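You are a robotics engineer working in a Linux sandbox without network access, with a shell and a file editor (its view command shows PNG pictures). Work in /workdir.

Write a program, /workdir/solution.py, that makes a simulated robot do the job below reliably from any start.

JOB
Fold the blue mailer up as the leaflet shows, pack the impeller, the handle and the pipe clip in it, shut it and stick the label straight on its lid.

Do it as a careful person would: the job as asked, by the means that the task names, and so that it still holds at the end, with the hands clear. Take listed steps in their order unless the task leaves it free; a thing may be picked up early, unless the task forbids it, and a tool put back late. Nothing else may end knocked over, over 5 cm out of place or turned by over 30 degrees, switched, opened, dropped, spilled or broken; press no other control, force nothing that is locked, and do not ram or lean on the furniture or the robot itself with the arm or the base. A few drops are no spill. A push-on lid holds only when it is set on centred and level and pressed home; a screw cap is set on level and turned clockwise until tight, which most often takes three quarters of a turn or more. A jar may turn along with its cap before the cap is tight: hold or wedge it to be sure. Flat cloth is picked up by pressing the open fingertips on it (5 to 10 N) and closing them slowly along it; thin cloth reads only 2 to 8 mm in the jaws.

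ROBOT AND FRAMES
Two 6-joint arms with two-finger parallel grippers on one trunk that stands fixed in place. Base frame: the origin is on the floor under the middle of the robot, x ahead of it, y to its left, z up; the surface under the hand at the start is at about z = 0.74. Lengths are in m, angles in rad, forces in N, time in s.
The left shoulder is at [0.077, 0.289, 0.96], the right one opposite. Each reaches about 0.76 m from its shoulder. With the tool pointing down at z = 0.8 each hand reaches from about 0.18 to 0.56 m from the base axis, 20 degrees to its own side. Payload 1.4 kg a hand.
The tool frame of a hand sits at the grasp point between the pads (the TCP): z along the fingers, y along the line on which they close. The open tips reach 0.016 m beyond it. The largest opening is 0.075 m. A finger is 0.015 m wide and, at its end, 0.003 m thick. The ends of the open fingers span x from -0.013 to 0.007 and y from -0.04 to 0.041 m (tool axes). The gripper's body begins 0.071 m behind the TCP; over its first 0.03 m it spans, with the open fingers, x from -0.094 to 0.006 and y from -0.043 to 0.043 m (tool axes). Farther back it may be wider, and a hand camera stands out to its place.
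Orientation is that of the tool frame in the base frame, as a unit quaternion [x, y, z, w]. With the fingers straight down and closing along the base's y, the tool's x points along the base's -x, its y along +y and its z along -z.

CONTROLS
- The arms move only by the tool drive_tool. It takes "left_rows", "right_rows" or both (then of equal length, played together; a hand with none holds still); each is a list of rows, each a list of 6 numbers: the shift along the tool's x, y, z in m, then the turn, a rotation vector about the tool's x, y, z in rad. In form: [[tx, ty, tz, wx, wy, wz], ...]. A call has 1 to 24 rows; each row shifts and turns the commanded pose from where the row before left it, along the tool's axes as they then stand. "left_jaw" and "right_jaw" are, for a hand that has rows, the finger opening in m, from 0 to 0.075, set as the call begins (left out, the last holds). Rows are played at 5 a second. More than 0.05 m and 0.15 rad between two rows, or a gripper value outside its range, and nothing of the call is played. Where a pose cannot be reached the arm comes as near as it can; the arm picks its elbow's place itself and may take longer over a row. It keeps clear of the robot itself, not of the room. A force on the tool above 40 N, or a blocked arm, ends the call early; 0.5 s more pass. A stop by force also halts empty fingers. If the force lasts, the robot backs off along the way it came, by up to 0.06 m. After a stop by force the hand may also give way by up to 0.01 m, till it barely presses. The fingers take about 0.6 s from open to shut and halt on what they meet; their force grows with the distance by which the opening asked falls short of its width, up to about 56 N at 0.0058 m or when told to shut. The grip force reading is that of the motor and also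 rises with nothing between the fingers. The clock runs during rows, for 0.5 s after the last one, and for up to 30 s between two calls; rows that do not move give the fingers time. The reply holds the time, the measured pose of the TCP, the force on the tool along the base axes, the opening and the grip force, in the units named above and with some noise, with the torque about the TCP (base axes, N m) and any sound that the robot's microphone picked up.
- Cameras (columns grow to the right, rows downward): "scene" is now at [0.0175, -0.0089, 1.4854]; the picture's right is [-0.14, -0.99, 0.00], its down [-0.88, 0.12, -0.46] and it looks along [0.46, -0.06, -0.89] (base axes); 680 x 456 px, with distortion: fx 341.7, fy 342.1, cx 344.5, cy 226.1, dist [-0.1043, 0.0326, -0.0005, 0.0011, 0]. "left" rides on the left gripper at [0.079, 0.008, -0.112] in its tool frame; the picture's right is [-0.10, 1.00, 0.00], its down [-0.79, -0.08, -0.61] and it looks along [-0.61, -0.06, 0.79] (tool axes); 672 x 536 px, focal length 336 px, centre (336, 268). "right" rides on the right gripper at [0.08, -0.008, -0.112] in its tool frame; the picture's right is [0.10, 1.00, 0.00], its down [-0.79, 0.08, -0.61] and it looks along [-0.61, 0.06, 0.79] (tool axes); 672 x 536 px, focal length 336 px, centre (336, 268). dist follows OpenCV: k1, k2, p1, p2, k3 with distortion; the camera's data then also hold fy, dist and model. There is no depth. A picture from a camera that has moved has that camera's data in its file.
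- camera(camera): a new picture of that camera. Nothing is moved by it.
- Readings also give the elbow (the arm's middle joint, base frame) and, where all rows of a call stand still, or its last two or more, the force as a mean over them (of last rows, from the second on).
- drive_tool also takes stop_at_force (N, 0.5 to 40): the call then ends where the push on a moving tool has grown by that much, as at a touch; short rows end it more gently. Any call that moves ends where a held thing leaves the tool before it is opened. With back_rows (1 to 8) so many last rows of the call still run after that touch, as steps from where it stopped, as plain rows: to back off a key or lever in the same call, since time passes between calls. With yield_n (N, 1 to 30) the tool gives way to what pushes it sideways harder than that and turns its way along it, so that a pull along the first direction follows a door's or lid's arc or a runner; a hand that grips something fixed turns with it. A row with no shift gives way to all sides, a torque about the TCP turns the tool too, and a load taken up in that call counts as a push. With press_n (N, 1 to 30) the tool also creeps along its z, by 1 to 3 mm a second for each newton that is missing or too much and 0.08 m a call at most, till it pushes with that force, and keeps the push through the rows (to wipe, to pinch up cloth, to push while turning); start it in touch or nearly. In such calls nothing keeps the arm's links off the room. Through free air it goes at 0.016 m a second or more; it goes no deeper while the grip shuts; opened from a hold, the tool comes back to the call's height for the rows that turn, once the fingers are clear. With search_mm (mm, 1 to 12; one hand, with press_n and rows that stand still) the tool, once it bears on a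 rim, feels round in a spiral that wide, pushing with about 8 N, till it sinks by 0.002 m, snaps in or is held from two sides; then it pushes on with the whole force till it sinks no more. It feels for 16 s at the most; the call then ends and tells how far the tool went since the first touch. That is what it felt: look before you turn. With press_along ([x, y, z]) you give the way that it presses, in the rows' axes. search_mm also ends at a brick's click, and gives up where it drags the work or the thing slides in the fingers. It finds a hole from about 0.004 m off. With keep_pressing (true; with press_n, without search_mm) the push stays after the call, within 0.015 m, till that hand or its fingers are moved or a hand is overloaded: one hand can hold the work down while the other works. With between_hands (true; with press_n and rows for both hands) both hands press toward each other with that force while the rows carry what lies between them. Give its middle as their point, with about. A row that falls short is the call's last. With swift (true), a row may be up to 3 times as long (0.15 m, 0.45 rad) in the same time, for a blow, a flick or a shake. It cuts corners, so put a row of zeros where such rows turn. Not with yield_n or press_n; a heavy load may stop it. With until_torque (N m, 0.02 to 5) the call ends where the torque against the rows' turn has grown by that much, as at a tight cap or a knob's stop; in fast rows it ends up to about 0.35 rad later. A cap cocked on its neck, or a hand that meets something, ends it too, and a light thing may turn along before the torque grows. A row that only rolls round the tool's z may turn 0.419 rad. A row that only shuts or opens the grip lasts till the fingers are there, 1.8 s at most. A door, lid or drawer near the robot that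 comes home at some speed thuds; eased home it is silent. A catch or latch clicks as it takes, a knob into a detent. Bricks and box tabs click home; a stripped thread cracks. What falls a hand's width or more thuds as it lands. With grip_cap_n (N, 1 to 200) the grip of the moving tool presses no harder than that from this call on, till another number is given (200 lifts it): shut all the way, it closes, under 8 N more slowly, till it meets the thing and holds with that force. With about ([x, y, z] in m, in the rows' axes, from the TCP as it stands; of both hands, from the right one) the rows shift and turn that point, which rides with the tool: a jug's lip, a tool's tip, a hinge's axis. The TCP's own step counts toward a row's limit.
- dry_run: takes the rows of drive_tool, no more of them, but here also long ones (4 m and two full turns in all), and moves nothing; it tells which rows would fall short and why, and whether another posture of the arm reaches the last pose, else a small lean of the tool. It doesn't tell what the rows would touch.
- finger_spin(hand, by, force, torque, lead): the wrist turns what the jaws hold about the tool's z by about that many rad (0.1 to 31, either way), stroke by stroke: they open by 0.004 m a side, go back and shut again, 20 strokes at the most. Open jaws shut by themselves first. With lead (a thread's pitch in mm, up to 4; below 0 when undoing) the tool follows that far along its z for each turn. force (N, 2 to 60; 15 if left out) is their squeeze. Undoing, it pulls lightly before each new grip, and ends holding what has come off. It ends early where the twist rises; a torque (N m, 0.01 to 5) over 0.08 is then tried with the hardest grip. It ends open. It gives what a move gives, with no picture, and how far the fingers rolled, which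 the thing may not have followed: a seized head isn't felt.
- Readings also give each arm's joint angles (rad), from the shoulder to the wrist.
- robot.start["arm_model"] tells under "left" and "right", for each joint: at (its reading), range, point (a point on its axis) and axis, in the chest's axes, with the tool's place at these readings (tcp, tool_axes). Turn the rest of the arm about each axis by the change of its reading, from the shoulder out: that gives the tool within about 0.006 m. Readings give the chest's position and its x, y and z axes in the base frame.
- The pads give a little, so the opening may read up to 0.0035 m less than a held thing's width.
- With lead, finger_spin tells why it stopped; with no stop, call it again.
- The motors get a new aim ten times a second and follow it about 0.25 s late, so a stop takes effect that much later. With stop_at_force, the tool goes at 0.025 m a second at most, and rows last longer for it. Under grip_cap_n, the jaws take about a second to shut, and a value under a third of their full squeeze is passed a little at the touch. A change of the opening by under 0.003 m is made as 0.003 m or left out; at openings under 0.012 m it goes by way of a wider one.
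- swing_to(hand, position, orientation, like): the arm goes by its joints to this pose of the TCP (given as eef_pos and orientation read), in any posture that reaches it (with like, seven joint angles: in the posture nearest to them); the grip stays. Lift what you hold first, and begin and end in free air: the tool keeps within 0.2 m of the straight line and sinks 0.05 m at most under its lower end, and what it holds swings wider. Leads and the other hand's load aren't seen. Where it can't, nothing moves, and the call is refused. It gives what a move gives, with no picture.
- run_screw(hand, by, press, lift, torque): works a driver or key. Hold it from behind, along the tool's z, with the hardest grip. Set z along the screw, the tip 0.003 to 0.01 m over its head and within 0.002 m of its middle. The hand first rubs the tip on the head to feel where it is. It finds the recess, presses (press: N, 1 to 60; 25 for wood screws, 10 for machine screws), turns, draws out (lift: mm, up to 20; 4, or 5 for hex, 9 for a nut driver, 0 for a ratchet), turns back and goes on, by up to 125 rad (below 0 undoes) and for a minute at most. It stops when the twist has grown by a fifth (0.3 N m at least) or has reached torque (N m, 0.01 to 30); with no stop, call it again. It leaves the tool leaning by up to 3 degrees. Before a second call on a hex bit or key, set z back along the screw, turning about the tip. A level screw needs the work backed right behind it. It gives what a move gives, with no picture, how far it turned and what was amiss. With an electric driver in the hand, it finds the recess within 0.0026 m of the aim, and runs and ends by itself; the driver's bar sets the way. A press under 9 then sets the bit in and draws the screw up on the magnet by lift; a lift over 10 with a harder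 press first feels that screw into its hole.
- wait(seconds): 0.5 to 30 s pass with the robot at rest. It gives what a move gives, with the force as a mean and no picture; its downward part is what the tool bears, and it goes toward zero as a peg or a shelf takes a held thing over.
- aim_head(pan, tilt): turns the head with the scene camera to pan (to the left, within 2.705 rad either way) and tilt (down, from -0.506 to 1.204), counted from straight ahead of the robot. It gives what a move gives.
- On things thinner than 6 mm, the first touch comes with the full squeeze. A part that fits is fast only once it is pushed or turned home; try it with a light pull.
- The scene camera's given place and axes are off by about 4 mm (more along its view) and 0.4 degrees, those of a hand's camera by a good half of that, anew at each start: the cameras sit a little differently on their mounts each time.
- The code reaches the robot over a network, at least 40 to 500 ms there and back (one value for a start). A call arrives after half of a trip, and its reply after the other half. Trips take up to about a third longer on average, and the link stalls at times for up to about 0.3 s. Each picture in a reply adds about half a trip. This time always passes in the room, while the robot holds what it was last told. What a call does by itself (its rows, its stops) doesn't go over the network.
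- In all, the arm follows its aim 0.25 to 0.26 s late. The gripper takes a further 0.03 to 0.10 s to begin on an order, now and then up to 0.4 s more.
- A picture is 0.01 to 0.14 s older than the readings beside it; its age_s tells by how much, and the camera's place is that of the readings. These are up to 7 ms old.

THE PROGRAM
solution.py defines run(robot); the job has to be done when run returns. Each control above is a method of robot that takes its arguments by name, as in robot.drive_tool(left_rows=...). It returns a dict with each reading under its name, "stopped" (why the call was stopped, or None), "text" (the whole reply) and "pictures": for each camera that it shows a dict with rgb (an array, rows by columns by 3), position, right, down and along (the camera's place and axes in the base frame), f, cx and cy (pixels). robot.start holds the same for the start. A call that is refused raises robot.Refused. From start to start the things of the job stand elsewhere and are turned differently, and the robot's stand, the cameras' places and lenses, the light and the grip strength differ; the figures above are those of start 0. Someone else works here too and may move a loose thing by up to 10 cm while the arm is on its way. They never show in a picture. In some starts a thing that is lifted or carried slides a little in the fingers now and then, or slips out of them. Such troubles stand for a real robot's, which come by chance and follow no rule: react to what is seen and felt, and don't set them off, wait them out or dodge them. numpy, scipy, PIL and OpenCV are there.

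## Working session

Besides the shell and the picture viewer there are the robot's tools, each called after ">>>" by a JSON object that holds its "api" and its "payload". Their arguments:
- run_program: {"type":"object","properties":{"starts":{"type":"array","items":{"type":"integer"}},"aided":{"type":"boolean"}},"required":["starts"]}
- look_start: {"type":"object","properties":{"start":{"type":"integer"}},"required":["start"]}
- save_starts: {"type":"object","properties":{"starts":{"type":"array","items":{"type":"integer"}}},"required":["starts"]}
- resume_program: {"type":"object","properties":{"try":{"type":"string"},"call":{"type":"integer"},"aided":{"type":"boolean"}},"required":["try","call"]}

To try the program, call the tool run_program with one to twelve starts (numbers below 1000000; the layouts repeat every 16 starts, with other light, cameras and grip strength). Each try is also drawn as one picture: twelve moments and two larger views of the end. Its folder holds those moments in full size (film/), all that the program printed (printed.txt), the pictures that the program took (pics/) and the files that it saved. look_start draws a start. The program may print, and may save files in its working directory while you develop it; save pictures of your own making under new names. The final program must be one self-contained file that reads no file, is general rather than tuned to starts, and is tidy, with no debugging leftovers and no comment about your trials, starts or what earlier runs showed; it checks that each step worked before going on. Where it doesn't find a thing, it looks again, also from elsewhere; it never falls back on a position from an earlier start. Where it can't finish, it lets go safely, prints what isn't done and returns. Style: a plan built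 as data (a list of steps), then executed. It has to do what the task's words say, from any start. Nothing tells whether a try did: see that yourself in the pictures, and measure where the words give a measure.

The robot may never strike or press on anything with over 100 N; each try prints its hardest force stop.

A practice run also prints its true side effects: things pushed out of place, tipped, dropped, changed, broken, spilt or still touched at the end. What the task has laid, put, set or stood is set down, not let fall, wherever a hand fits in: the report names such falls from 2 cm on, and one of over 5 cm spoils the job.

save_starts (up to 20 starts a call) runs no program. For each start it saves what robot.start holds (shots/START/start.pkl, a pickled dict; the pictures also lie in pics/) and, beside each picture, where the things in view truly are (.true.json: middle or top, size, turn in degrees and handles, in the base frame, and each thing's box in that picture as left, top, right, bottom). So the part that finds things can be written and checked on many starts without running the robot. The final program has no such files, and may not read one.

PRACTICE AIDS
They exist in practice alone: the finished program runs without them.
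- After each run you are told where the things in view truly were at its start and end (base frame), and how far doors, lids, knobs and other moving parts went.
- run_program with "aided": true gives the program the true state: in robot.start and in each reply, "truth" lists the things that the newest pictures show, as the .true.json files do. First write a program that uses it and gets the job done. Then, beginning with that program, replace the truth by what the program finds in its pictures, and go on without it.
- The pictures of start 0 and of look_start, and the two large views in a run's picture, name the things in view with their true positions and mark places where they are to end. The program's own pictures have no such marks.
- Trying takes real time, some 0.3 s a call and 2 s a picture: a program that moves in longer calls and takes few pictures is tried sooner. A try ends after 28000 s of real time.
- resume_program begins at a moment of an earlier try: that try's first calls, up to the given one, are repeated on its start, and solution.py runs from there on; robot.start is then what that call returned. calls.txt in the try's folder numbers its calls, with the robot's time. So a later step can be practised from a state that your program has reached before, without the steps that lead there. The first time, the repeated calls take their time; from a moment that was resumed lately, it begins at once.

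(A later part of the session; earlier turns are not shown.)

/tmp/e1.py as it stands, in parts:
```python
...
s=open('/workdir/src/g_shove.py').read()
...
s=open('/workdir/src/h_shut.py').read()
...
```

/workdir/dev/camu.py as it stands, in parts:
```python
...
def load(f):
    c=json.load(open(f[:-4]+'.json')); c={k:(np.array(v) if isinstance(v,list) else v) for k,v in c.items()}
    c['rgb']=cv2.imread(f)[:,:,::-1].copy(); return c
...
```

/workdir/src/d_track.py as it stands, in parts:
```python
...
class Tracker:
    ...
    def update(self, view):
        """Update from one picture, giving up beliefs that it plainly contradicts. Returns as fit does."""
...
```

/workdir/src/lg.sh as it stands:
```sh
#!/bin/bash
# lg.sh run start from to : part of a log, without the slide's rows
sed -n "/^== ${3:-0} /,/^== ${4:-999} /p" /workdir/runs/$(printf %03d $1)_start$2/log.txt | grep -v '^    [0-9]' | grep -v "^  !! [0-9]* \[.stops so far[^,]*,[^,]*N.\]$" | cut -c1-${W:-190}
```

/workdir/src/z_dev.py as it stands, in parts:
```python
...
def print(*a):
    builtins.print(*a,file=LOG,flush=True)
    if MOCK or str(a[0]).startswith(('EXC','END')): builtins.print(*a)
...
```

```bash
cd /workdir/src; cat > /tmp/ck.py <<'E'
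import sys,glob,pickle,re,os
run=sys.argv[1]; steps=[int(x) for x in sys.argv[2].split(',')]; names=sys.argv[3].split(',')
TN={'front':'front wall','back':'back wall','lid':'lid','tuck':'tuck flap'}
for s in('left','right'): TN.update({s[0]+'o':f'{s} outer wall',s[0]+'t':f'{s} wall top',s[0]+'i':f'{s} inner wall',s[0]+'fe':f'{s} front ear',s[0]+'be':f'{s} back ear',s[0]+'w':f'{s} lid wing'})
for d in sorted(glob.glob(f'/workdir/runs/{int(run):03d}_start*'),key=lambda d:int(d.split('start')[1])):
    out=[];seen=set()
    for f in sorted(glob.glob(d+'/ck*.pkl'),key=lambda f:int(re.findall(r'\d+',f)[-1])):
        k,st=pickle.load(open(f,'rb'))
        for w in steps:
            if k>=w and w not in seen:
                seen.add(w); T=st['rig']['truth']
                out.append(f"[{k}] "+' '.join(f"{n}{T.get('blue mailer '+TN[n],{}).get('now',-99):.0f}" for n in names))
    print(d.split('start')[1].rjust(2),' | '.join(out))
E
python3 /tmp/ck.py 94 11,14,15,17,18,19 back,lid,lw; python3 /tmp/ck.py 93 11,14,15,17,18,19 back,lid,lw;  python3 /tmp/ck.py 92 11,14,15,17,18,19 back,lid,lw
```

```text
 0 [11] back87 lid1 lw7 | [14] back68 lid-1 lw7 | [15] back87 lid1 lw7 | [17] back73 lid1 lw7 | [18] back87 lid2 lw7 | [19] back85 lid1 lw7
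 1 [11] back86 lid1 lw7 | [14] back66 lid-1 lw7 | [15] back86 lid1 lw7 | [17] back68 lid1 lw7 | [18] back86 lid2 lw7 | [19] back85 lid1 lw7
 2 [11] back88 lid1 lw6 | [14] back70 lid-1 lw6 | [15] back88 lid1 lw6 | [17] back71 lid1 lw6 | [18] back89 lid2 lw6 | [19] back86 lid1 lw6
 3 [11] back84 lid1 lw7 | [14] back65 lid-1 lw7 | [15] back85 lid1 lw7 | [17] back70 lid1 lw7 | [18] back85 lid1 lw7 | [19] back84 lid1 lw7
 4 [11] back87 lid1 lw6 | [14] back67 lid-1 lw6 | [15] back87 lid1 lw6 | [17] back72 lid1 lw6 | [18] back87 lid2 lw6 | [19] back85 lid1 lw6
 5 [11] back82 lid1 lw5 | [14] back64 lid-1 lw5 | [15] back105 lid2 lw5 | [17] back66 lid1 lw5 | [18] back83 lid9 lw5 | [19] back82 lid9 lw5
 7 [11] back88 lid1 lw7 | [14] back70 lid-1 lw7 | [15] back88 lid1 lw7 | [17] back72 lid1 lw7 | [18] back89 lid2 lw7 | [19] back88 lid1 lw7
 8 
 9 [11] back80 lid10 lw6 | [14] back73 lid10 lw6 | [15] back91 lid13 lw6 | [17] back78 lid13 lw6 | [18] back92 lid14 lw6 | [19] back62 lid14 lw49
11 [11] back87 lid1 lw6 | [14] back70 lid-1 lw6 | [15] back88 lid1 lw6 | [17] back75 lid1 lw6 | [18] back88 lid2 lw6 | [19] back87 lid1 lw6
13 [11] back88 lid0 lw6 | [14] back70 lid-1 lw6 | [15] back88 lid1 lw6 | [17] back75 lid1 lw6 | [18] back88 lid2 lw6 | [19] back86 lid1 lw6
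15 [11] back91 lid0 lw6 | [14] back77 lid-1 lw6 | [15] back91 lid0 lw6 | [17] back78 lid0 lw6 | [18] back92 lid2 lw6 | [19] back87 lid1 lw6
 0 
 1 
 2 [11] back87 lid1 lw6
 7 
 9 [11] back90 lid8 lw6
11 [11] back87 lid1 lw10 | [14] back71 lid-0 lw10 | [15] back87 lid1 lw10 | [17] back74 lid1 lw10 | [18] back88 lid2 lw10 | [19] back78 lid1 lw12
13 [11] back87 lid1 lw7 | [14] back70 lid-1 lw7 | [15] back87 lid1 lw7 | [17] back74 lid1 lw7 | [18] back88 lid2 lw7 | [19] back86 lid1 lw7
15 [11] back89 lid1 lw11
 0 [11] back-0 lid-0 lw0 | [14] back0 lid0 lw0 | [15] back0 lid-0 lw0
```

```bash
cd /workdir/src; cat d_track.py
```

```text
# ---------------------------------------------------------------- seeing

class View:
    """A picture with its lens, its colours evened out, and the camera's pose."""

    def __init__(self, name, picture):
        self.name = name
        self.focus = np.array([picture["f"], picture.get("fy", picture["f"])])
        self.centre = np.array([picture["cx"], picture["cy"]])
        self.dist = np.array(picture.get("dist", np.zeros(5)))
        axes = np.c_[picture["right"], picture["down"], picture["along"]]
        self.told = pose(picture["position"], Rotation.from_matrix(axes).as_matrix())
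        self.pose = self.told
        rgb = cv2.GaussianBlur(np.asarray(picture["rgb"]).astype(np.float32), (0, 0), 0.6)
        spread = (rgb.max(2) - rgb.min(2)) / (rgb.max(2) + 1)
        grey = rgb[(spread < 0.3) & (rgb.mean(2) > 70)]
        white = np.median(grey / grey.mean(1)[:, None], 0) if len(grey) > 2000 else np.ones(3)
        self.rgb = rgb / white.astype(np.float32)
        self.blue = self.rgb[..., 2] - self.rgb[..., 0]
        self.tint = self.blue / (self.rgb[..., 2] + self.rgb[..., 0] + 20)
        self.hidden = np.zeros(self.blue.shape, np.uint8)

    @property
    def eye(self):
        return self.pose[:3, 3]

    def depth(self, points):
        return (points - self.eye) @ self.pose[:3, 2]

    def project(self, points):
        local = (points - self.eye) @ self.pose[:3, :3]
        x, y = (local[:, :2] / np.maximum(local[:, 2:], 0.005)).T
        k1, k2, p1, p2, k3 = self.dist
        r = np.minimum(x * x + y * y, 2.0)
        gain = 1 + k1 * r + k2 * r * r + k3 * r ** 3
        flat = np.c_[x * gain + 2 * p1 * x * y + p2 * (r + 2 * x * x),
                     y * gain + p1 * (r + 2 * y * y) + 2 * p2 * x * y]
        return flat * self.focus + self.centre

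    def hide(self, hulls):
        """Mark what the robot's own parts cover."""
        self.hidden[:] = 0
        for corners in hulls:
            corners = corners[self.depth(corners) > 0.015]
            if len(corners) > 2:
                outline = cv2.convexHull(np.clip(self.project(corners), -9000, 9000).astype(np.int32))
                cv2.fillConvexPoly(self.hidden, outline, 1)
        self.hidden = cv2.dilate(self.hidden, np.ones((7, 7), np.uint8))

    def weigh(self):
        """A coarse map: 1 where the picture is blue, -1 where it isn't, 0 where it can't tell."""
        self.shrink = 4 if self.name in HANDS else 2
        evidence = np.clip((self.tint - 0.17) / 0.08, -1, 1) * (1 - self.hidden)
        evidence[(evidence < 0) & (self.rgb.max(2) < 45)] = 0
        self.evidence = cv2.resize(evidence, None, fx=1 / self.shrink, fy=1 / self.shrink, interpolation=cv2.INTER_AREA)

    def paint(self, mask, corners):
        """Add a convex polygon to a mask of the coarse map's size."""
        depth = self.depth(corners) - 0.02
        if depth.min() < 0:
            after, beyond = np.roll(corners, -1, 0), np.roll(depth, -1)
            cuts = corners + (after - corners) * (depth / (depth - beyond + 1e-12))[:, None]
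            corners = np.stack([corners, cuts], 1)[np.c_[depth >= 0, depth * beyond < 0]]
        if len(corners) > 2:
            pixels = (self.project(corners) + 0.5) / self.shrink - 0.5
            cv2.fillConvexPoly(mask, np.round(pixels * 8).astype(np.int32), 1, shift=3)

    def sample(self, image, pixels, outside=0.0, order=1):
        return map_coordinates(image, [pixels[..., 1], pixels[..., 0]], order=order, cval=outside)

    def covered(self, pixels):
        return self.sample(self.hidden, pixels, 1, 0) > 0

    def blue_ends(self, pixels, normals, radius):
        """How far along each normal the blue ends, the nearest such place within radius, or nan."""
        steps = np.arange(-np.ceil(radius.max()) - 3, np.ceil(radius.max()) + 3.1, 0.5)
        line = pixels[:, None] + normals[:, None] * steps[None, :, None]
        blue, tint, covered = self.sample(self.blue, line), self.sample(self.tint, line), self.covered(line)
        n = len(steps)

        def at(values, k):
            return values[:, 6 + k:n - 6 + k]

        inside = (at(blue, -3) + at(blue, -5)) / 2
        good = (at(tint, -4) > 0.22) & (at(tint, -6) > 0.22) & ~at(covered, -4) & ~at(covered, 4)
        good &= np.minimum(at(tint, 2), at(tint, 4)) < 0.55 * at(tint, -5)
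        good &= np.minimum(at(blue, 2), at(blue, 4)) < 0.5 * inside
        slope = [at(blue, k - 1) - at(blue, k + 1) for k in (-1, 0, 1)]
        good &= (slope[1] >= slope[0]) & (slope[1] > slope[2]) & (slope[1] > 0.17 * inside)
        found = steps[6:-6] + 0.25 * (slope[0] - slope[2]) / np.minimum(slope[0] - 2 * slope[1] + slope[2], -1e-3)
        found = np.where(good & (np.abs(steps[6:-6]) <= radius[:, None]), found, np.inf)
        best = found[np.arange(len(found)), np.abs(found).argmin(1)]
        return np.where(np.isfinite(best), best, np.nan)


PLACE = np.arange(3)
ANGLE = {name: 3 + k for k, name in enumerate(CREASES)}
OFFSET = {hand: 3 + len(CREASES) + 6 * k + np.arange(6) for k, hand in enumerate(HANDS)}
MOUNT = {name: 15 + len(CREASES) + 6 * k + np.arange(6) for k, name in enumerate(HANDS + ("scene",))}
PLAY = np.array([6, 5, 7, 6, 4, 4]) * 1e-3


class Tracker:
    """A Kalman filter over the mailer's place and creases and the errors of arms and cameras.

    It fits the outlines of the panels to the edges of the blue in a picture."""

    def __init__(self, arms):
        self.arms = arms
        sigma = np.full(MOUNT["scene"][-1] + 1, 0.3 * DEG)
        for hand in HANDS:
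            sigma[OFFSET[hand]] = 0.02, 0.025, 0.025, 0.025, 0.035, 0.04
            sigma[MOUNT[hand]] = [0.002] * 3 + [0.25 * DEG] * 3
        sigma[MOUNT["scene"]] = [0.003, 0.003, 0.005] + [0.35 * DEG] * 3
        self.x, self.cov = np.zeros(len(sigma)), np.diag(sigma ** 2)
        self.seen_at = {hand: (arms[hand].q, arms[hand].load) for hand in HANDS}
        self.holder = self.held_at = None
        self.laden = set()

    @property
    def frame(self):
        return pose((*self.x[:2], TABLE), turn((0, 0, self.x[2])))

    @property
    def creases(self):
        return self.x[3:3 + len(CREASES)]

    @property
    def poses(self):
        return panel_poses(self.frame, self.creases)

    def posed(self, name, *degrees):
        """The pose that a panel would have with its crease, and those of its forebears, at these angles."""
        angles, crease = self.creases.copy(), name
        for value in degrees:
            angles[CREASES.index(crease)], crease = value * DEG, PANELS[crease].parent
        return panel_poses(self.frame, angles)[name]

    def distance(self, points, frame=None):
        """How far points are from the card, with the mailer as it lies or in another frame."""
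        gaps = []
        for name, m in panel_poses(self.frame if frame is None else frame, self.creases).items():
            local = carry(inverse(m), points)
            beside = np.maximum((local @ PANELS[name].normals.T - PANELS[name].reach).max(1), 0)
            gaps.append(np.hypot(beside, local[:, 2]))
        return np.min(gaps, 0) - CARD / 2

    def angle(self, name):
        return self.x[ANGLE[name]] / DEG

    def doubt(self, name):
        return np.sqrt(self.cov[ANGLE[name], ANGLE[name]]) / DEG

    def loosen(self, index, sigma):
        self.cov[index, index] += np.square(sigma)

    def expect(self, name, degrees, within):
        k = ANGLE[name]
        self.cov[k, :] = self.cov[:, k] = 0
        self.x[k], self.cov[k, k] = degrees * DEG, (within * DEG) ** 2

    def shaken(self, mm, degrees):
        self.loosen(PLACE, (mm * MM, mm * MM, degrees * DEG))

    def ride(self, hand):
        """From now on the mailer moves with this hand, or with none."""
        self.holder, self.held_at = hand, hand and self.arms[hand].q

    def follow_holder(self):
        if self.holder:
            arm = self.arms[self.holder]
            before, now = (arm.chain(q + arm.offset)[0] for q in (self.held_at, arm.q))
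            spin = turn_of(now[:3, :3] @ before[:3, :3].T)[2]
            self.x[:2] = (now[:3, 3] + turn((0, 0, spin)) @ (self.frame - before)[:3, 3])[:2]
            self.x[2] += spin
            self.held_at = arm.q

    def place_camera(self, view):
        """Put the view where the camera truly is; returns the axes and points of the arm's joints."""
        mount = self.x[MOUNT[view.name]]
        view.pose = view.told @ pose(mount[:3], turn(mount[3:]))
        for hand, arm in self.arms.items():
            arm.offset = self.x[OFFSET[hand]]
        if view.name in HANDS:
            arm = self.arms[view.name]
            true, points, axes = arm.chain(arm.q + arm.offset)
            view.pose = true @ inverse(arm.chain(arm.q)[0]) @ view.pose
            return axes, points

    def prepare(self, view):
        if view.name in HANDS:
            arm, (q, load) = self.arms[view.name], self.seen_at[view.name]
            self.loosen(OFFSET[view.name], PLAY * min(1.3, 0.15 + np.linalg.norm(arm.q - q) / 0.5))
            self.loosen(OFFSET[view.name], np.minimum(0.012, 0.25 * np.abs(arm.load - load)))
            self.seen_at[view.name] = arm.q, arm.load
        self.place_camera(view)
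        hulls = [] if view.name in HANDS else [np.array(list(product((0, PLINTH[0] + 0.008), np.linspace(-0.46, 0.46, 9), PLINTH[1:])))]
        for hand, arm in self.arms.items():
            parts, camera = arm.hulls()
            hulls += parts[:3] if hand == view.name else parts + [camera]
        view.hide(hulls)
        view.weigh()

    def outline(self, view, wanted=slice(None)):
        """The rim points that should show as edges: index, place, pixel, normal, pixels per metre."""
        poses = self.poses
        index = np.arange(len(RIM))[wanted]
        m = np.array(list(poses.values()))[RIM_PANEL[index]]
        points = np.einsum("nij,nj->ni", m[:, :3, :3], RIM[index]) + m[:, :3, 3]
        out, face = np.einsum("nij,nj->ni", m[:, :3, :3], RIM_OUT[index]), m[:, :3, 2]
        sight = view.eye - points
        far = np.linalg.norm(sight, axis=1)
        sight /= far[:, None]
        facing = (face * sight).sum(1)
        points = points + face * np.sign(facing)[:, None] * CARD / 2
        across = np.cross(np.cross(out, face), sight)
        across *= (np.sign((across * out).sum(1)) / (np.linalg.norm(across, axis=1) + 1e-9))[:, None]
        pixels = view.project(points)
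        along = view.project(points + np.cross(out, face) * MM) - pixels
        normals = along[:, ::-1] * (1, -1) / (np.linalg.norm(along, axis=1)[:, None] + 1e-9)
        scale = ((view.project(points + across * MM) - pixels) * normals).sum(1) / MM
        normals *= np.sign(scale)[:, None]
        scale = np.abs(scale)
        gap = across * (3 / (scale + 1e-9))[:, None]
        ok = (view.depth(points) > 0.03) & (np.abs(facing) > 0.12) & ~view.covered(pixels)
        ok &= np.abs(first_hit(poses, view.eye, points - gap) - 1) * far < 0.001 + 5 / (scale * np.abs(facing) + 1e-9)
        behind = first_hit(poses, view.eye, points + gap)
        ok &= np.isinf(behind) | (RIM_CUT[index] & ((out * sight).sum(1) * CARD * scale > 1.2) & (behind > 1))
        return index[ok], points[ok], pixels[ok], normals[ok], (across * scale[:, None])[ok]

    def slopes(self, view, index, points, gain):
        """How each edge moves in the picture with each unknown."""
        moment = np.cross(points, gain)

        def turning(axes, pivots):
            return moment @ axes.T + gain @ np.cross(pivots, axes).T

        poses, jac = self.poses, np.zeros((len(index), len(self.x)))
        jac[:, :2] = gain[:, :2]
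        jac[:, 2:3] = turning(np.array([[0, 0, 1.0]]), self.frame[:3, 3])
        axes = np.array([poses[n][:3, :3] @ PANELS[n].axis for n in CREASES])
        pivots = np.array([carry(poses[n], PANELS[n].point) for n in CREASES])
        jac[:, 3:3 + len(CREASES)] = turning(axes, pivots) * RIM_MOVED[index]
        if view.name in HANDS:
            jac[:, OFFSET[view.name]] = -turning(*self.place_camera(view))
        jac[:, MOUNT[view.name]] = -np.c_[gain @ view.pose[:3, :3], turning(view.pose[:3, :3].T, view.eye)]
        return jac

    def fit(self, view, wanted=slice(None), rounds=9):
        """Update from one picture. Returns, for the rim points in view, their index and whether they match."""
        start, prior = self.x.copy(), np.linalg.inv(self.cov)
        information = prior
        for k in range(rounds):
            self.place_camera(view)
            index, points, pixels, normals, gain = self.outline(view, wanted)
            if len(index) < 8:
                return index, np.zeros(len(index), bool)
            jac, scale = self.slopes(view, index, points, gain), np.linalg.norm(gain, axis=1)
            noise = np.hypot(0.5, scale * np.where(RIM_CUT[index], 0.5, 1.2) * MM)
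            spread = np.sqrt(((jac @ self.cov) * jac).sum(1)) * 0.6 ** k
            miss = view.blue_ends(pixels, normals, np.clip(3 * spread, 1.5 + 2 * noise, 45))
            ok = np.isfinite(miss)
            step, loose = np.zeros(len(start)), np.hypot(noise, 0.6 * spread)[ok]
            for _ in range(4):
                weight = 0.25 / noise[ok] ** 2 / (1 + ((miss[ok] - jac[ok] @ step) / loose) ** 2) ** 2
                weight *= (noise[ok] / loose) ** 1
                information = prior + jac[ok].T @ (weight[:, None] * jac[ok])
                step = np.linalg.solve(information, jac[ok].T @ (weight * miss[ok]) + prior @ (start - self.x))
            self.x = self.x + step
        self.cov = np.linalg.inv(information)
        self.place_camera(view)
        return index, np.abs(np.nan_to_num(miss, nan=99)) < 0.7 + 1.5 * noise

    def overlap(self, view, k=None, steps=(0,)):
        """How well the panels cover the blue and nothing else, with unknown k changed by each of the steps."""
        poses, still = self.poses, np.zeros(view.evidence.shape, np.uint8)
        corners = {name: carry(m, PANELS[name].corners) for name, m in poses.items()}
        crease = CREASES[k - 3] if k is not None and k > 2 else None
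        moving = [name for name in PANELS if crease is None or hangs_on(name, crease)]
        for name in PANELS.keys() - moving:
            view.paint(still, corners[name])
        scores = []
        for step in steps:
            if crease:
                panel = PANELS[crease]
                change = pivot(carry(poses[crease], panel.point), poses[crease][:3, :3] @ panel.axis * step)
            else:
                change = pivot(self.frame[:3, 3], (0, 0, step)) if k == 2 else pose(np.eye(3)[k or 0] * step)
            mask = still.copy()
            for name in moving:
                view.paint(mask, carry(change, corners[name]))
            scores.append(cv2.sumElems(view.evidence * mask)[0])
        return np.array(scores)

    def agreement(self, view):
        """The share of blue where the mailer should show bare, or 1 if little of it is in view."""
        masks = np.zeros((2, *view.evidence.shape), np.uint8)
        for name, m in self.poses.items():
            view.paint(masks[int(name in self.laden)], carry(m, PANELS[name].corners))
        seen = view.evidence[masks[0] > masks[1]]
        return (np.maximum(seen, 0).sum() + 100) / (np.abs(seen).sum() + 100)

    def relocate(self, view, xs, ys, yaws):
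        """Search the mailer, folded as it is, from a grid of places. Returns how well it fits there."""
        def score(place):
            self.x[PLACE] = place
            return self.overlap(view)[0]

        def climb(place):
            for size in (1, 0.5, 0.25, 0.12):
                steps = size * np.vstack([np.zeros(3), np.diag([0.03, 0.03, 0.25]), -np.diag([0.03, 0.03, 0.25])])
                for _ in range(6):
                    k = np.argmax([score(place + step) for step in steps])
                    place = place + steps[k]
                    if k == 0:
                        break
            return place

        starts = sorted(product(xs, ys, np.multiply(yaws, DEG)), key=score)[-8:]
        self.x[PLACE] = max((climb(np.array(place)) for place in starts), key=score)
        self.x[2] = (self.x[2] + np.pi) % (2 * np.pi) - np.pi
        self.cov[PLACE, :] = self.cov[:, PLACE] = 0
        self.shaken(8, 3)
        self.update(view)
        return self.agreement(view)

    def surprise(self, view):
        """The one change of the place or of a crease that explains the blue best: gain, unknown, new value."""
        options = []
        for k in range(3 + len(CREASES)):
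            if k < 2:
                steps = np.array([-25, -16, -10, -5, 5, 10, 16, 25]) * MM
            elif k == 2:
                steps = np.array([-9, -5, -2.5, 2.5, 5, 9]) * DEG
            else:
                steps = np.array([-100, -80, -60, -45, -33, -24, -16, -10, -5, 5, 10, 16, 24, 33, 45, 60, 80]) * DEG
                steps = steps[np.abs(self.x[k] + steps - 66 * DEG) < 80 * DEG]
            scores = self.overlap(view, k, np.r_[0, steps])
            gains = scores[1:] - scores[0] - 8 * np.log1p(steps ** 2 / self.cov[k, k]) - 10 * np.abs(steps)
            options.append((gains.max(), k, self.x[k] + steps[gains.argmax()]))
        return max(options)

    def update(self, view):
        """Update from one picture, giving up beliefs that it plainly contradicts. Returns as fit does."""
        start, cov = self.x.copy(), self.cov.copy()
        result = self.fit(view)
        for _ in range(4):
            gain, k, value = self.surprise(view)
            if gain < 0:
                break
            kept, score = (self.x, self.cov), self.overlap(view)[0] + result[1].sum()
            start[k], cov[k, :], cov[:, k] = value, 0, 0
            cov[k, k] = (4 * MM if k < 2 else 2 * DEG if k == 2 else 5 * DEG) ** 2
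            self.x, self.cov = start.copy(), cov.copy()
            other = self.fit(view)
            if self.overlap(view)[0] + other[1].sum() < score + 20:
                self.x, self.cov = kept
                self.place_camera(view)
                break
            result = other
        return result

    def find(self, view, name, low, high):
        """Search a crease's angle between two bounds; returns how many points of its outline show."""
        moved = RIM_MOVED[:, CREASES.index(name)]
        before, scores = self.angle(name), {}
        self.fit(view, ~moved, 6)
        for degrees in np.arange(low, high + 1, 1.5):
            self.x[ANGLE[name]] = degrees * DEG
            index, _, pixels, normals, gain = self.outline(view, moved)
            if len(index):
                radius = 1.5 + 2.5 * MM * np.linalg.norm(gain, axis=1)
                near = np.nan_to_num(1 - (view.blue_ends(pixels, normals, radius) / radius) ** 2)
                scores[degrees] = (near - 0.25).sum()
        if not scores or max(scores.values()) < 3:
            self.expect(name, before, (high - low) / 4)
            return 0
        self.expect(name, max(scores, key=scores.get), 3)
        index, match = self.fit(view)
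        return int(match[moved[index]].sum())
```

```bash
cd /workdir/src; W=170 ./lg.sh 94 9 7 10; W=170 ./lg.sh 94 11 8 9; W=170 ./lg.sh 94 5 14 19
```

```text
== 7 lift_back left @120 t=262
hold #126 r:[ 18.6 -27.9  -0.1] F[-5 -2 27] j0.0/40 box(324,85,0) e(2,-3,-0) 
in #134 l:[192.3 116.9  37.3] F[3 6 1] j74.6/0 
root #136 l:[184.9  48.5  39.4] F[ 5  2 -4] j74.9/2 back=4 lw=18
up #138 l:[133.3  61.1 135.8] F[ 4 -2 -6] j74.9/1 back=52 lid=7
  measure back likely 21 -> 23.8+-1.5 true 23.9 #141 box(324,85,0) e(3,-3,-0) back=24 lw=8 lid=1
== 8 raise_back left @141 t=306
  arc 92 now 93 b1 shift[-0.1 -4.   2.1] #151 l:[ 60.2  55.8 204.5] F[3 3 0] j0.0/40 box(324,85,0) e(3,-3,-0) back=86 lid=8
hold #162 r:[  17.9 -155.3    1.4] F[-2 -2 24] j0.0/39 box(324,85,0) e(4,-3,-0) back=40 lid=1
  arc 142 now 142 b-0 shift[ 0.1 -0.7 -0.8] #168 l:[-92.4  58.1 137.4] F[4 3 1] j0.0/40 lid=7
press 3.0 polar 158.6 #170 l:[-30.4  42.8  41.1] F[-2 -1 18] j0.0/39 back=147 lbe=-23 lid=29 rbe=-23
press 2.0 polar 159.3 #171 l:[-30.6  42.7  40. ] F[-3 -1 15] j0.0/39 lbe=-28 rbe=-28
press 2.0 polar 159.5 #172 l:[-30.8  42.6  39.6] F[-3  0 16] j0.0/39 
press 2.0 polar 159.6 #173 l:[-30.9  42.7  39.5] F[-4  0 14] j0.0/39 back=148
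press 2.0 polar 159.8 #174 l:[-30.9  42.6  39.2] F[-3 -1 14] j0.0/39 lbe=-30 lid=28 rbe=-30
press 2.0 polar 159.8 #175 l:[-31.   42.6  39.1] F[-3  0 14] j0.0/39 
press 2.0 polar 159.9 #176 l:[-31.1  42.7  39. ] F[-4  0 14] j0.0/39 lbe=-32 rbe=-32
  measure back likely 86 -> 97.2+-1.6 true 91.3 #180 box(333,86,-3) e(-3,-2,3) back=91 lid=14 rbe=-15
== 9 flatten_wing left @183 t=428
pinched #190 l:[ 64.2  69.6 140.8] F[-1  0  0] j2.2/51 box(325,87,-3) e(8,-3,1) back=80 lbe=-15 lw=1 lid=10 tuck=-12
  measure left wing likely 4 -> None true 5.8 #194 box(325,87,-3) e(4,-3,-0) lw=6
== 10 step_back @194 t=450
== 8 raise_back left @159 t=312
  arc 92 now 92 b3 shift[-3.7 -2.4 -0.7] #169 l:[ 65.8  56.6 206.4] F[ 4  1 -2] j0.0/41 back=84 lid=8
hold #180 r:[  17.4 -154.9   -0.4] F[ 1  0 21] j0.0/42 box(324,26,0) e(1,2,-0) back=39 lid=1
  arc 142 now 142 b-0 shift[-2.9  0.1 -3. ] #186 l:[-92.3  58.3 138.2] F[4 2 0] j0.0/42 back=134 lid=6
press 3.0 polar 148.9 #188 l:[-1.4 42.6 40.9] F[ 0 -1 13] j0.0/42 back=146 lbe=-20 lid=2 rbe=-20
press 2.7 polar 149.6 #189 l:[-1.8 42.9 40.1] F[-2  1 12] j0.0/42 lbe=-24 rbe=-24
press 2.3 polar 149.9 #190 l:[-1.9 42.9 39.6] F[-1  2 10] j0.0/42 lbe=-25 rbe=-25
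press 2.0 polar 150.1 #191 l:[-2.  43.  39.4] F[-2  1 11] j0.0/42 back=147
press 2.0 polar 150.3 #192 l:[-2.  43.  39.3] F[ 0  0 10] j0.0/41 lbe=-27 rbe=-27
press 2.0 polar 150.4 #193 l:[-2.1 43.  39.1] F[-1  0 11] j0.0/42 
press 2.0 polar 150.5 #194 l:[-2.2 43.1 39. ] F[ 0  0 10] j0.0/41 
  measure back likely 86 -> 88.4+-1.0 true 88.0 #198 box(324,26,0) e(1,3,-0) back=88 rbe=-13
== 9 flatten_wing left @201 t=427
== 14 right_back left @296 t=572
  arc 103 now 103 b-0 shift[-3.5 -1.4 -0.9] #305 l:[ 26.9  58.7 201.3] F[ 2  1 -3] j0.0/38 back=100
  measure back likely 86 -> 81.8+-0.7 true 81.8 #308 back=82
  arc 110 now 109 b-1 shift[-4.  -0.7 -0. ] #316 l:[  4.3  58.5 196.1] F[ 1 -1 -3] j0.0/38 back=105 lid=2
  measure back likely 86 -> None true 105.2 #320 
== 15 fold_ear left back @320 t=622
  arc 148 now 150 b-2 shift[-9.2 -2.3 -5. ] #334 l:[37.  57.1 25. ] F[-3  1  3] j0.0/38 back=66 lbe=143
  measure left back ear likely 87 -> 80.8+-1.3 true 85.0 #339 lbe=85
== 16 fold_ear left front @339 t=665
  arc 148 now 149 b0 shift[-3.5  1.7 -4. ] #353 l:[-36.   56.   39.9] F[-2  0  1] j0.0/37 box(423,74,0) e(-4,-0,0) lfe=143
  measure left front ear likely 86 -> 85.7+-0.9 true 85.0 #358 lfe=85
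== 17 right_back left @358 t=704
  arc 103 now 102 b3 shift[-5.   1.6 -9.6] #368 l:[ 27.5  58.1 204.2] F[ 1 -1 -1] j0.0/38 box(423,74,0,t1) e(-5,-0,-0) back=92 front=85 lid=10
  measure back likely 86 -> 81.9+-0.9 true 82.1 #371 box(423,74,0) e(-4,-0,-0) back=82 lid=1
  arc 110 now 111 b-3 shift[-7.5 -2.  -9.2] #380 l:[  0.5  59.  192.5] F[ 5  0 -1] j0.0/38 back=92 lid=23 tuck=2
  measure back likely 86 -> 89.3+-1.5 true 83.4 #383 back=83 lid=9
== 18 curl_wall left 137 18 @383 t=758
up #393 l:[ -1.8  96.5 121.6] F[ 4  2 -1] j0.0/38 box(419,70,1) e(-4,2,-0) lbe=88 lfe=88 li=5 lo=81 lt=6
== 19 wipe_wall left @395 t=780 l-res [  9.4 -19.8 -12.2  18.7  42.5 -11.8]
```

```bash
cd /workdir/runs/094_start9; ls | head -8; ls film; sed -n 165,182p calls.txt | cut -c1-200; grep -h "^press 3.0" ../09[34]_start*/log.txt | cut -c1-120
```

```text
calls.txt
ck0.pkl
ck120.pkl
ck141.pkl
ck183.pkl
ck194.pkl
ck198.pkl
ck219.pkl
00_0s.png
01_73s.png
02_186s.png
03_451s.png
04_596s.png
05_835s.png
06_1097s.png
07_1233s.png
08_1380s.png
09_1540s.png
10_1699s.png
11_1844s.png
165 373.1 s drive_tool
166 376.9 s drive_tool
167 379.1 s drive_tool
168 381.3 s drive_tool
169 386.3 s drive_tool
170 389.9 s drive_tool
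171 392.8 s drive_tool
172 395.6 s drive_tool
173 398.3 s drive_tool
174 401.1 s drive_tool
175 403.8 s drive_tool
176 406.6 s drive_tool
177 412.2 s drive_tool
178 417.8 s drive_tool
179 421.4 s drive_tool
180 421.8 s camera
181 424.1 s drive_tool
182 426.2 s drive_tool
press 3.0 polar 149.5 #179 l:[-1.4 42.7 40. ] F[ 0  1 12] j0.0/41 back=146 lbe=-21 lid=2 rbe=-21
press 3.0 polar 149.1 #173 l:[-0.8 43.3 40.1] F[ 1  0 11] j0.0/44 back=145 lbe=-19 lid=2 rbe=-19
press 3.0 polar 148.3 #280 l:[-2.6 41.9 42.5] F[-1  1 14] j0.0/40 back=147 lbe=-24 lid=2 rbe=-24
press 3.0 polar 147.3 #197 l:[ 1.6 40.4 41.2] F[ 1 -1 11] j0.0/43 back=145 lbe=-18 lid=2 rbe=-18
press 3.0 polar 154.4 #237 l:[-19.9  43.5  43.3] F[ 0 -2 17] j0.0/36 box(323,92,-1) e(4,-5,-0) back=148 lbe=-26 lid=19 r
press 3.0 polar 142.3 #209 l:[ 5.5 41.2 45.5] F[ 2 -1  7] j0.0/39 back=143 lbe=-13 lid=2 rbe=-13
press 3.0 polar 143.5 #182 l:[ 6.6 41.8 42.8] F[3 0 6] j0.0/38 back=142 lbe=-12 lid=2 rbe=-12
press 3.0 polar 148.9 #188 l:[-1.4 42.6 40.9] F[ 0 -1 13] j0.0/42 back=146 lbe=-20 lid=2 rbe=-20
press 3.0 polar 148.2 #191 l:[ 0.3 43.  40.7] F[ 0  0 12] j0.0/40 back=145 lbe=-19 lid=2 rbe=-19
press 3.0 polar 148.9 #328 l:[-2.1 41.9 41.3] F[-1  0 16] j0.0/41 back=148 lbe=-26 lid=2 rbe=-26
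press 3.0 polar 148.7 #222 l:[ 0.8 42.4 39.6] F[ 0  0 12] j0.0/42 back=146 lbe=-21 lid=2 rbe=-21
press 3.0 polar 146.3 #195 l:[-1.4 44.  44.9] F[ 1 -2  8] j0.0/39 back=142 lbe=-13 lid=2 rbe=-13
press 3.0 polar 144.6 #225 l:[ 3.7 40.8 43.5] F[ 2 -2  8] j0.0/40 back=144 lbe=-15 lid=2 rbe=-15
press 3.0 polar 143.1 #190 l:[20.  38.1 32.1] F[4 0 6] j0.0/39 back=138 lbe=-5 lid=1 rbe=-5
press 3.0 polar 147.6 #258 l:[ 1.8 43.2 40.6] F[ 0 -1 12] j0.0/43 back=146 lbe=-20 lid=2 rbe=-20
press 3.0 polar 158.6 #170 l:[-30.4  42.8  41.1] F[-2 -1 18] j0.0/39 back=147 lbe=-23 lid=29 rbe=-23
```

```bash
cd /workdir/src; grep -n "rebase" *.py; W=230 ./lg.sh 94 2 28 999 | head -60; W=170 ./lg.sh 94 2 18 20 | head -24
```

```text
e_rig.py:133:    def rebase(self, hand):
== 28 lock_wall right @593 t=1240 r-res [-17.4  34.7 -27.  -66.7   2.6 -20.4]
close #595 r:[ 16.6 -83.6  22.5] F[ 0 -1  3] j8.9/35 box(394,208,1) e(8,1,1) ri=106 rt=74
press 20 #596 r:[ 16.7 -88.4  18. ] F[ 1  1 20] j8.6/34 
  !! 597 ['heard: click, click', 'stops so far: 1, the hardest at 46 N']
eased #598 r:[ 16.7 -87.8  16.2] F[ 1  1 18] j12.5/0 ri=88 rt=91
== 29 let_wall_go right @599 t=1250 l-res [  8.8  -1.5 -13.7 -32.7   4.3 -42.4]
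== 30 hold_wall left @602 t=1258 l-res [  8.   -1.5 -13.6 -32.6   5.8 -42.2]
== 31 carry_box left 0.41 0.06 @602 t=1258 l-res [  8.   -1.5 -13.6 -32.6   5.8 -42.2]
carried #605 l:[12.6 86.8 26.2] F[0 0 8] j9.4/24 box(399,54,-1) e(9,0,1) front=89
== 32 let_wall_go left @605 t=1264
  !! 607 ['left hand out of reach, approached as far as the arm can: row 1 (row 1: the arm would meet the other arm; short by 0.01 m and 0.017 rad)', 'stops so far: 1, the hardest
EXC 32 @607 the move was cut short: out of reach ['let_wall_go', 'move', 'play']
Trouble in setting the box ready: the move was cut short: out of reach.
  !! 608 ['left hand out of reach, approached as far as the arm can: row 1 (row 1: the arm would meet the other arm; short by 0.009 m and 0.017 rad)', 'stops so far: 1, the hardes
  !! 609 ['right hand out of reach, approached as far as the arm can: row 1 (row 1: the arm would meet the other arm; short by 0.015 m and 0.017 rad)', 'the left forearm leant on 
  !! 610 ['left hand out of reach, approached as far as the arm can: row 1 (row 1: the arm would meet the other arm; short by 0.038 m and 0.035 rad)', 'stops so far: 2, the hardes
stock front89/? back90/? lid-0/? tuck2/0.9 lo90/89.6 lt89/89.4 li89/90.0 lfe89/89.5 lbe89/89.5 lw5/6.5 ro89/? rt90/? ri90/? rfe89/? rbe89/? rw-1/? #622 box(399,54,-1) e(8,1,1) 
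== 29 let_wall_go right @622 t=1302
== 30 hold_wall left @622 t=1302
wall gripped #629 l:[-26.1  86.   51.7] F[ 2 -2  0] j9.1/18 box(399,53,-1) e(8,2,1) 
== 31 carry_box left 0.41 0.06 @631 t=1316
carried #634 l:[-25.   86.5  50.4] F[-6  2 17] j9.1/19 box(401,56,-1) e(7,1,0) 
== 32 let_wall_go left @634 t=1320
== 33 step_back @637 t=1328
  look640 scene 317/371 jump 22 agree 0.96
back #640 box(378,60,5) e(7,1,0) lt=88 lid=-0
== 34 pack impeller @640 t=1333
  seen 0.96 [4.  7.5] 0 T[340. 409. 748.] y79 t0 e[0.5 6.5] #643 
  gripped [8.6 3.8 1.3] j51.6/20 T[345. 415. 748.] y79 t0  #649 
  over T[-28. -13.  94.] y114 t12  #653 l:[-26.5 -12.2  89.1] F[ 0 -1  2] j51.6/20 
  down [ 1.3 -0.8  2.9] j51.6/20 T[-13. -30.  16.] y114 t12  #660 
  packed True 0.70 T[-13. -31.  11.] y113 t0 e[19.6  2.9] #663 
== 35 pack handle @664 t=1377
  seen 0.87 [4.4 7.4] 3 T[551. 415. 748.] y102 t0 e[1.3 6.3] #667 
  gripped [2.3 0.7 0.9] j10.3/22 T[553. 416. 748.] y102 t1  #673 
  over T[-6.  1. 94.] y-86 t26  #678 l:[ 5.6  1.2 93.3] F[ 1 -2 -1] j10.3/22 
  down [ 0.4 -1.5  1.1] j10.3/22 T[31. -4. 17.] y-86 t26  #685 
  packed True 0.82 T[32. -4. 11.] y-86 t0 e[11.1 -1.8] #688 box(378,60,5) e(8,3,0) 
== 36 pack pipe clip @689 t=1428
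  seen 0.96 [3.3 8.3] 1 T[439. 412. 748.] y-167 t0 e[0.1 7.1] #693 
  gripped [ 0.8 -1.   0.5] j38.9/20 T[440. 413. 748.] y-166 t0  #699 
  over T[-19.  18.  93.] y97 t10  #704 l:[-22.1  20.   87.8] F[-2  4  0] j38.9/20 
  down [ 1.1 -1.5  3.5] j38.9/20 T[-7. 32. 16.] y96 t10  #711 
  packed True 0.71 T[-7. 33. 11.] y95 t0 e[12.1  3. ] #714 
== 37 grip_wall left @715 t=1480
wall gripped #721 l:[-24.8  85.8  48. ] F[-1 -1  5] j9.1/34 box(378,58,5) e(9,4,0) li=92
  !! 722 ["left hand out of reach, approached as far as the arm can: row 1 (row 1: the arm would meet the robot's body; short by 0.004 m and 0.017 rad)", 'stops so far: 2, the har
EXC 37 @722 the move was cut short: out of reach ['grip_wall', 'bear_down', 'move']
Trouble in folding the tuck flap and the right wing: the move was cut short: out of reach.
  !! 724 ["left hand out of reach, approached as far as the arm can: row 1 (row 1: the arm would meet the robot's body; short by 0.01 m and 0.0 rad)", 'stops so far: 2, the hardes
stock front89/? back90/? lid-1/-0.5 tuck2/0.9 lo89/89.6 lt90/87.5 li90/91.8 lfe89/89.5 lbe89/89.5 lw6/6.5 ro90/? rt90/? ri90/? rfe89/? rbe89/? rw-1/? #736 box(373,61,6) e(8,1,0) 
== 37 grip_wall left @736 t=1528 l-res [-38.  -54.   42.4 -26.3 -63.9   0.2]
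  !! 740 ["left hand out of reach, approached as far as the arm can: row 2 (row 2: the arm would meet the robot's body; short by 0.008 m and 0.0 rad)", 'stops so far: 2, the harde
EXC 37 @740 the move was cut short: out of reach ['grip_wall', 'move', 'play']
Trouble in folding the tuck flap and the right wing: the move was cut short: out of reach.
stock front89/? back90/? lid-1/-0.5 tuck2/0.9 lo89/89.6 lt90/87.5 li90/91.8 lfe89/89.5 lbe89/89.5 lw6/6.5 ro90/? rt90/? ri90/? rfe89/? rbe89/? rw-0/? #754 
== 37 grip_wall left @754 t=1574
wall gripped #761 l:[-24.4  83.8  51. ] F[ 2 -1  1] j9.1/19 
  !! 762 ["left hand out of reach, approached as far as the arm can: row 1 (row 1: the arm would meet the robot's body; short by 0.013 m and 0.035 rad)", 'stops so far: 2, the har
EXC 37 @762 the move was cut short: out of reach ['grip_wall', 'bear_down', 'move']
== 18 curl_wall left 137 18 @393 t=845
up #403 l:[ -1.8  98.4 123.2] F[ 4  2 -1] j0.0/41 box(426,71,-1) e(3,4,0) back=86 lbe=88 lfe=88 li=6 lo=81 lt=7
== 19 wipe_wall left @405 t=870
wipe 57 48 [ 3.2 -0.  -2. ] #407 l:[-9.4 63.8 70.9] F[1 3 0] j48.0/0 box(426,71,-2) e(3,4,1) lfe=90 li=1 lo=90 lt=1
wipe 56 38 [ 6.5 -0.1 -3. ] #409 l:[-9.5 65.1 62.2] F[-5  5  5] j38.6/5 lbe=90 li=6 lt=7
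wipe 50 34 [11.  -0.2 -7.6] #411 l:[-8.1 64.3 58.3] F[-8  6 17] j36.7/23 box(427,71,-1) e(3,4,0) lbe=98 lfe=96 li=12 lt=14
wipe 40 32 [ 11.3  -0.2 -18.2] #413 l:[-0.3 65.5 57.7] F[-15   6  27] j37.2/37 box(435,69,-2) e(2,4,1) front=82 lbe=104 li=15
  !! 414 ['stops so far: 1, the hardest at 46 N', 'stopped in row 4 (left hand): the force on the tool passed its limit at 46 N (the readings are from after the stop); th
EXC 19 @415 the move was cut short: stopped in row 4 (left hand): the force on the tool passed its limit at 46 N (the read ['wipe_wall', 'move', 'play']
Trouble in folding the left side wall: the move was cut short: stopped in row 4 (left hand): the force on the tool passed its limit at 46 N (the readings are from after t
stock front55/? back84/? lid-0/? tuck1/1.4 lo49/49.6 lt4/2.9 li1/1.2 lfe85/85.6 lbe84/83.7 lw5/6.5 ro-1/? rt3/? ri1/? rfe1/? rbe-10/? rw-2/? #431 box(446,66,0) e(6,1,1) l
== 10 step_back @431 t=930
back #434 
== 11 move_on @434 t=933
stroke left 9 [   0. -122.    3.] [ 1.3 -2.2 -9.7] to [420.   74.8] 1 #434 
  end [ 1.3 -2.5 -0.1] #441 
shoved #445 box(429,71,-2) e(6,1,0) 
stroke left 9 [   0. -122.    3.] [ 1.3 -2.2 -9.7] to [420.2  75.8] -2 #445 
  end [-0.3 -0.   0.6] #451 
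shoved #455 box(425,72,-3) e(6,1,1) 
== 12 raise_front right @455 t=984
== 13 hold_front right @455 t=984
held #465 r:[-58.  -25.5  38.5] F[-3 -3 11] j2.2/57 box(428,73,-4) e(5,1,1) front=84
== 14 right_back left @465 t=1003
```

```bash
cd /workdir/src; W=230 ./lg.sh 94 5 48 999 | head -50;  W=230 ./lg.sh 94 11 48 999 | head -40
```

```text
== 48 take_label @737 t=1390
back #740 
pinch 9.0 corner 1 rise 30 30 z [10.  0.  0.] x [ 0. 10. -0.] #741 
  label 1.00 [-7.2 -6.5 -0.1] [-1.2 -0.2 -0.3] #743 
  label 0.97 [-1.7  2.2  1. ] [-0.1  0.2  0.2] #746 
peel [ 0.3 -0.7  7.7] L[-152. -364.   90.] yaw1 t8 z[0.814, 0.847] f[0.494, -0.352, 0.777] #751 r:[-193.9 -329.7   97.2] F[-2  3  1] j0.0/50 
peel [ 1.8 -2.1  6.9] L[-152. -367.   99.] yaw1 t40 z[0.814, 0.863] f[0.494, -0.352, 0.777] #753 r:[-193.4 -337.3  114.6] F[-1  0 -4] j0.0/51 
peel [1.1 1.  0.7] L[-157. -374.  107.] yaw-1 t35 z[0.815, 0.879] f[0.494, -0.352, 0.777] #755 r:[-192.3 -340.7  131.9] F[ 0 -3 -2] j0.0/51 
peel [ 0.5  0.  -2.9] L[-165. -378.  137.] yaw-5 t44 z[0.842, 0.912] f[0.494, -0.352, 0.777] #757 r:[-193.3 -343.8  161.5] F[ 1 -3 -2] j0.0/50 
== 49 lay_label @757 t=1419
  miss 0.70 [ 2.4 11.8 -5. ] -1.7 [ 6.7 28.7 -0.1] L[ 12. -79.  87.] yaw-4 t29 z[0.799, 0.855] f[0.494, -0.352, 0.777] #763 box(367,73,34) e(34,-54,-3) 
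  miss 0.65 [ 1.5  5.9 -1.1] 1.3 [ 8.8 26.4  3.4] L[  9. -92.  86.] yaw-4 t29 z[0.797, 0.854] f[0.494, -0.352, 0.777] #767 
  miss 0.69 [ 0.3  1.1 -0.4] 0.1 [ 9.4 23.4  2.1] L[  6. -96.  84.] yaw-5 t27 z[0.796, 0.851] f[0.494, -0.352, 0.777] #771 
  miss 0.67 [ 0.4  1.4 -1.2] 1.8 [10.7 12.9  3. ] L[  5. -98.  75.] yaw-3 t18 z[0.792, 0.838] f[0.494, -0.352, 0.777] #774 
hold #780 l:[26.8  8.3 70. ] F[ 0  1 18] j0.0/37 box(366,73,34) e(35,-54,-3) 
out L[  4. -99.  73.] yaw0 t12 z[0.802, 0.823] f[0.494, -0.352, 0.777] #783 r:[-65.3   6.9 120.5] F[ 3 -1 -3] j12.1/0 l:[26.7  8.3 69.5] F[ 0  0 18] j0.0/38 
== 50 press_label @790 t=1472
  miss 0.00 [0. 0. 0.] 0.0 [0. 0. 0.] L[  8. -94.  50.] yaw2 t82 z[0.74, 0.839] f[0.494, -0.352, 0.777] #792 box(366,73,34) e(34,-55,-3) 
EXC 50 @792 the label doesn't show on the lid ['press_label']
Trouble in pressing the label down: the label doesn't show on the lid.
  look804 right 138/219 jump 9 agree 0.66
stock front93/? back88/91.0 lid84/91.4 tuck86/? lo89/89.6 lt89/90.3 li89/89.1 lfe89/? lbe89/? lw98/94.5 ro90/? rt89/? ri89/? rfe89/? rbe89/? rw97/? #807 box(366,73,34) e(-6,-0,-0) 
== 50 press_label @807 t=1510
  miss 0.26 [-7.2 -2.5  0.5] -1.1 [ 0.8 -0.4 -1.1] L[  8. -94.  50.] yaw2 t82 z[0.74, 0.839] f[0.494, -0.352, 0.777] #809 
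EXC 50 @809 the label doesn't show on the lid ['press_label']
Trouble in pressing the label down: the label doesn't show on the lid.
  look821 right 136/219 jump 1 agree 0.67
stock front93/? back88/91.0 lid83/91.4 tuck86/? lo89/89.6 lt89/90.3 li89/89.1 lfe89/? lbe89/? lw98/94.5 ro90/? rt90/? ri89/? rfe89/? rbe89/? rw97/? #824 
== 50 press_label @824 t=1547
  miss 0.27 [-9.2 -4.9  0.9] -0.2 [ 0.9 -0.4 -0.2] L[  8. -94.  50.] yaw2 t82 z[0.74, 0.839] f[0.494, -0.352, 0.777] #826 
EXC 50 @826 the label doesn't show on the lid ['press_label']
Trouble in pressing the label down: the label doesn't show on the lid.
  look838 right 131/217 jump 0 agree 0.68
stock front93/? back88/91.0 lid82/91.4 tuck86/? lo89/89.6 lt89/90.3 li89/89.1 lfe89/? lbe89/? lw98/94.5 ro90/? rt90/? ri89/? rfe89/? rbe89/? rw98/? #841 
== 50 press_label @841 t=1584
  miss 0.22 [-9.5 -7.8  1.2] 0.4 [-1.5 -0.1  0.4] L[  8. -94.  50.] yaw2 t82 z[0.74, 0.839] f[0.494, -0.352, 0.777] #843 
EXC 50 @843 the label doesn't show on the lid ['press_label']
Trouble in pressing the label down: the label doesn't show on the lid.
Not done: pressing the label down.
END 50 848
== 48 take_label @686 t=1418
back #689 
pinch -3.6 corner 1 rise 60 45 z [ 7.1 -7.1  0. ] x [-7.1 -7.1 -0. ] #690 
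  label 0.66 [-4.3 -0.7  3.6] [-0.7  0.8 -0. ] #692 box(394,13,24) e(-1,0,1) 
  label 0.87 [ 0.5  1.1 -0.6] [ 0.2  0.  -0. ] #695 
peel [-0.  -4.2  4. ] L[-279. -227.   93.] yaw-53 t0 z[0.814, 0.851] f[0.264, -0.319, 0.777] #702 r:[-265.5 -176.1   97.2] F[ 1  2 -2] j0.0/54 
peel [-0.9 -6.7  5.6] L[-283. -232.  103.] yaw-49 t22 z[0.815, 0.87] f[0.264, -0.319, 0.777] #704 r:[-271.8 -181.7  116.8] F[ 1  2 -2] j0.0/54 
peel [-1.1 -3.3  2.4] L[-291. -230.  112.] yaw-50 t45 z[0.815, 0.89] f[0.264, -0.319, 0.777] #706 r:[-275.6 -182.6  137.1] F[-1 -2  1] j0.0/53 
peel [ 0.5 -0.5 -1.7] L[-298. -220.  135.] yaw-59 t66 z[0.832, 0.918] f[0.264, -0.319, 0.777] #708 r:[-274.9 -182.8  166.1] F[-2 -2  1] j0.0/53 
== 49 lay_label @708 t=1455
  miss 0.95 [ 3.  -1.9  0.8] -1.8 [ 0.2 23.5 -1.8] L[ 10. -23.  94.] yaw-3 t26 z[0.811, 0.857] f[0.264, -0.319, 0.777] #714 box(395,14,25) e(-3,-1,-0) 
  miss 0.96 [0.2 0.5 0.6] 0.7 [-0.3 23.5  0.7] L[  7. -22.  94.] yaw0 t26 z[0.811, 0.857] f[0.264, -0.319, 0.777] #718 
  miss 0.81 [-1.9  1.1  0.9] 0.7 [ 0.3 10.   0.7] L[  3. -22.  87.] yaw0 t13 z[0.811, 0.843] f[0.264, -0.319, 0.777] #721 
hold #727 l:[24.4 11.1 69.3] F[ 0  1 19] j0.0/39 
out L[ -1. -19.  74.] yaw1 t9 z[0.809, 0.819] f[0.264, -0.319, 0.777] #730 r:[-48.6  56.  117.8] F[-3 -6  0] j12.2/0 l:[24.2 11.  69.3] F[-1  0 18] j0.0/39 box(395,13,24) e(-3,-0,1) 
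== 50 press_label @737 t=1512
  miss 1.00 [-4.3  1.8  3.8] 0.6 [-0.6 -1.7  0.6] L[ -1. -20.  69.] yaw1 t2 z[0.807, 0.811] f[0.264, -0.319, 0.777] #739 
dab #745 l:[29.   5.5 74.2] F[-2 -1 15] j38.0/0 
dab #749 l:[ 30.2 -17.8  74.9] F[-1 -1 15] j38.0/0 box(395,14,24) e(-2,-1,1) 
dab #753 l:[ 27.9 -34.   74.6] F[ 0  1 14] j38.0/0 box(394,14,24) e(-1,-1,1) 
dab #757 l:[-3.4  5.3 73. ] F[-1  1 14] j38.0/0 
dab #760 l:[ -3.5 -12.5  73.2] F[-1  2 13] j38.0/0 
dab #764 l:[ -3.  -32.8  73.6] F[-1  0 14] j38.0/0 
dab #768 l:[-32.1   6.2  71.9] F[ 0 -2 13] j38.0/0 
dab #772 l:[-33.1 -13.8  72.1] F[ 0  4 13] j38.0/0 
dab #776 l:[-30.2 -32.8  72.3] F[-1  0 13] j38.0/0 
  miss 1.00 [-4.   3.   5.4] 0.9 [-0.6  0.8  0.9] L[ -1. -20.  72.] yaw1 t1 z[0.811, 0.813] f[0.264, -0.319, 0.777] #779 lid=88 tuck=91
The mailer is folded, packed, shut and labelled.
END 50 781
```

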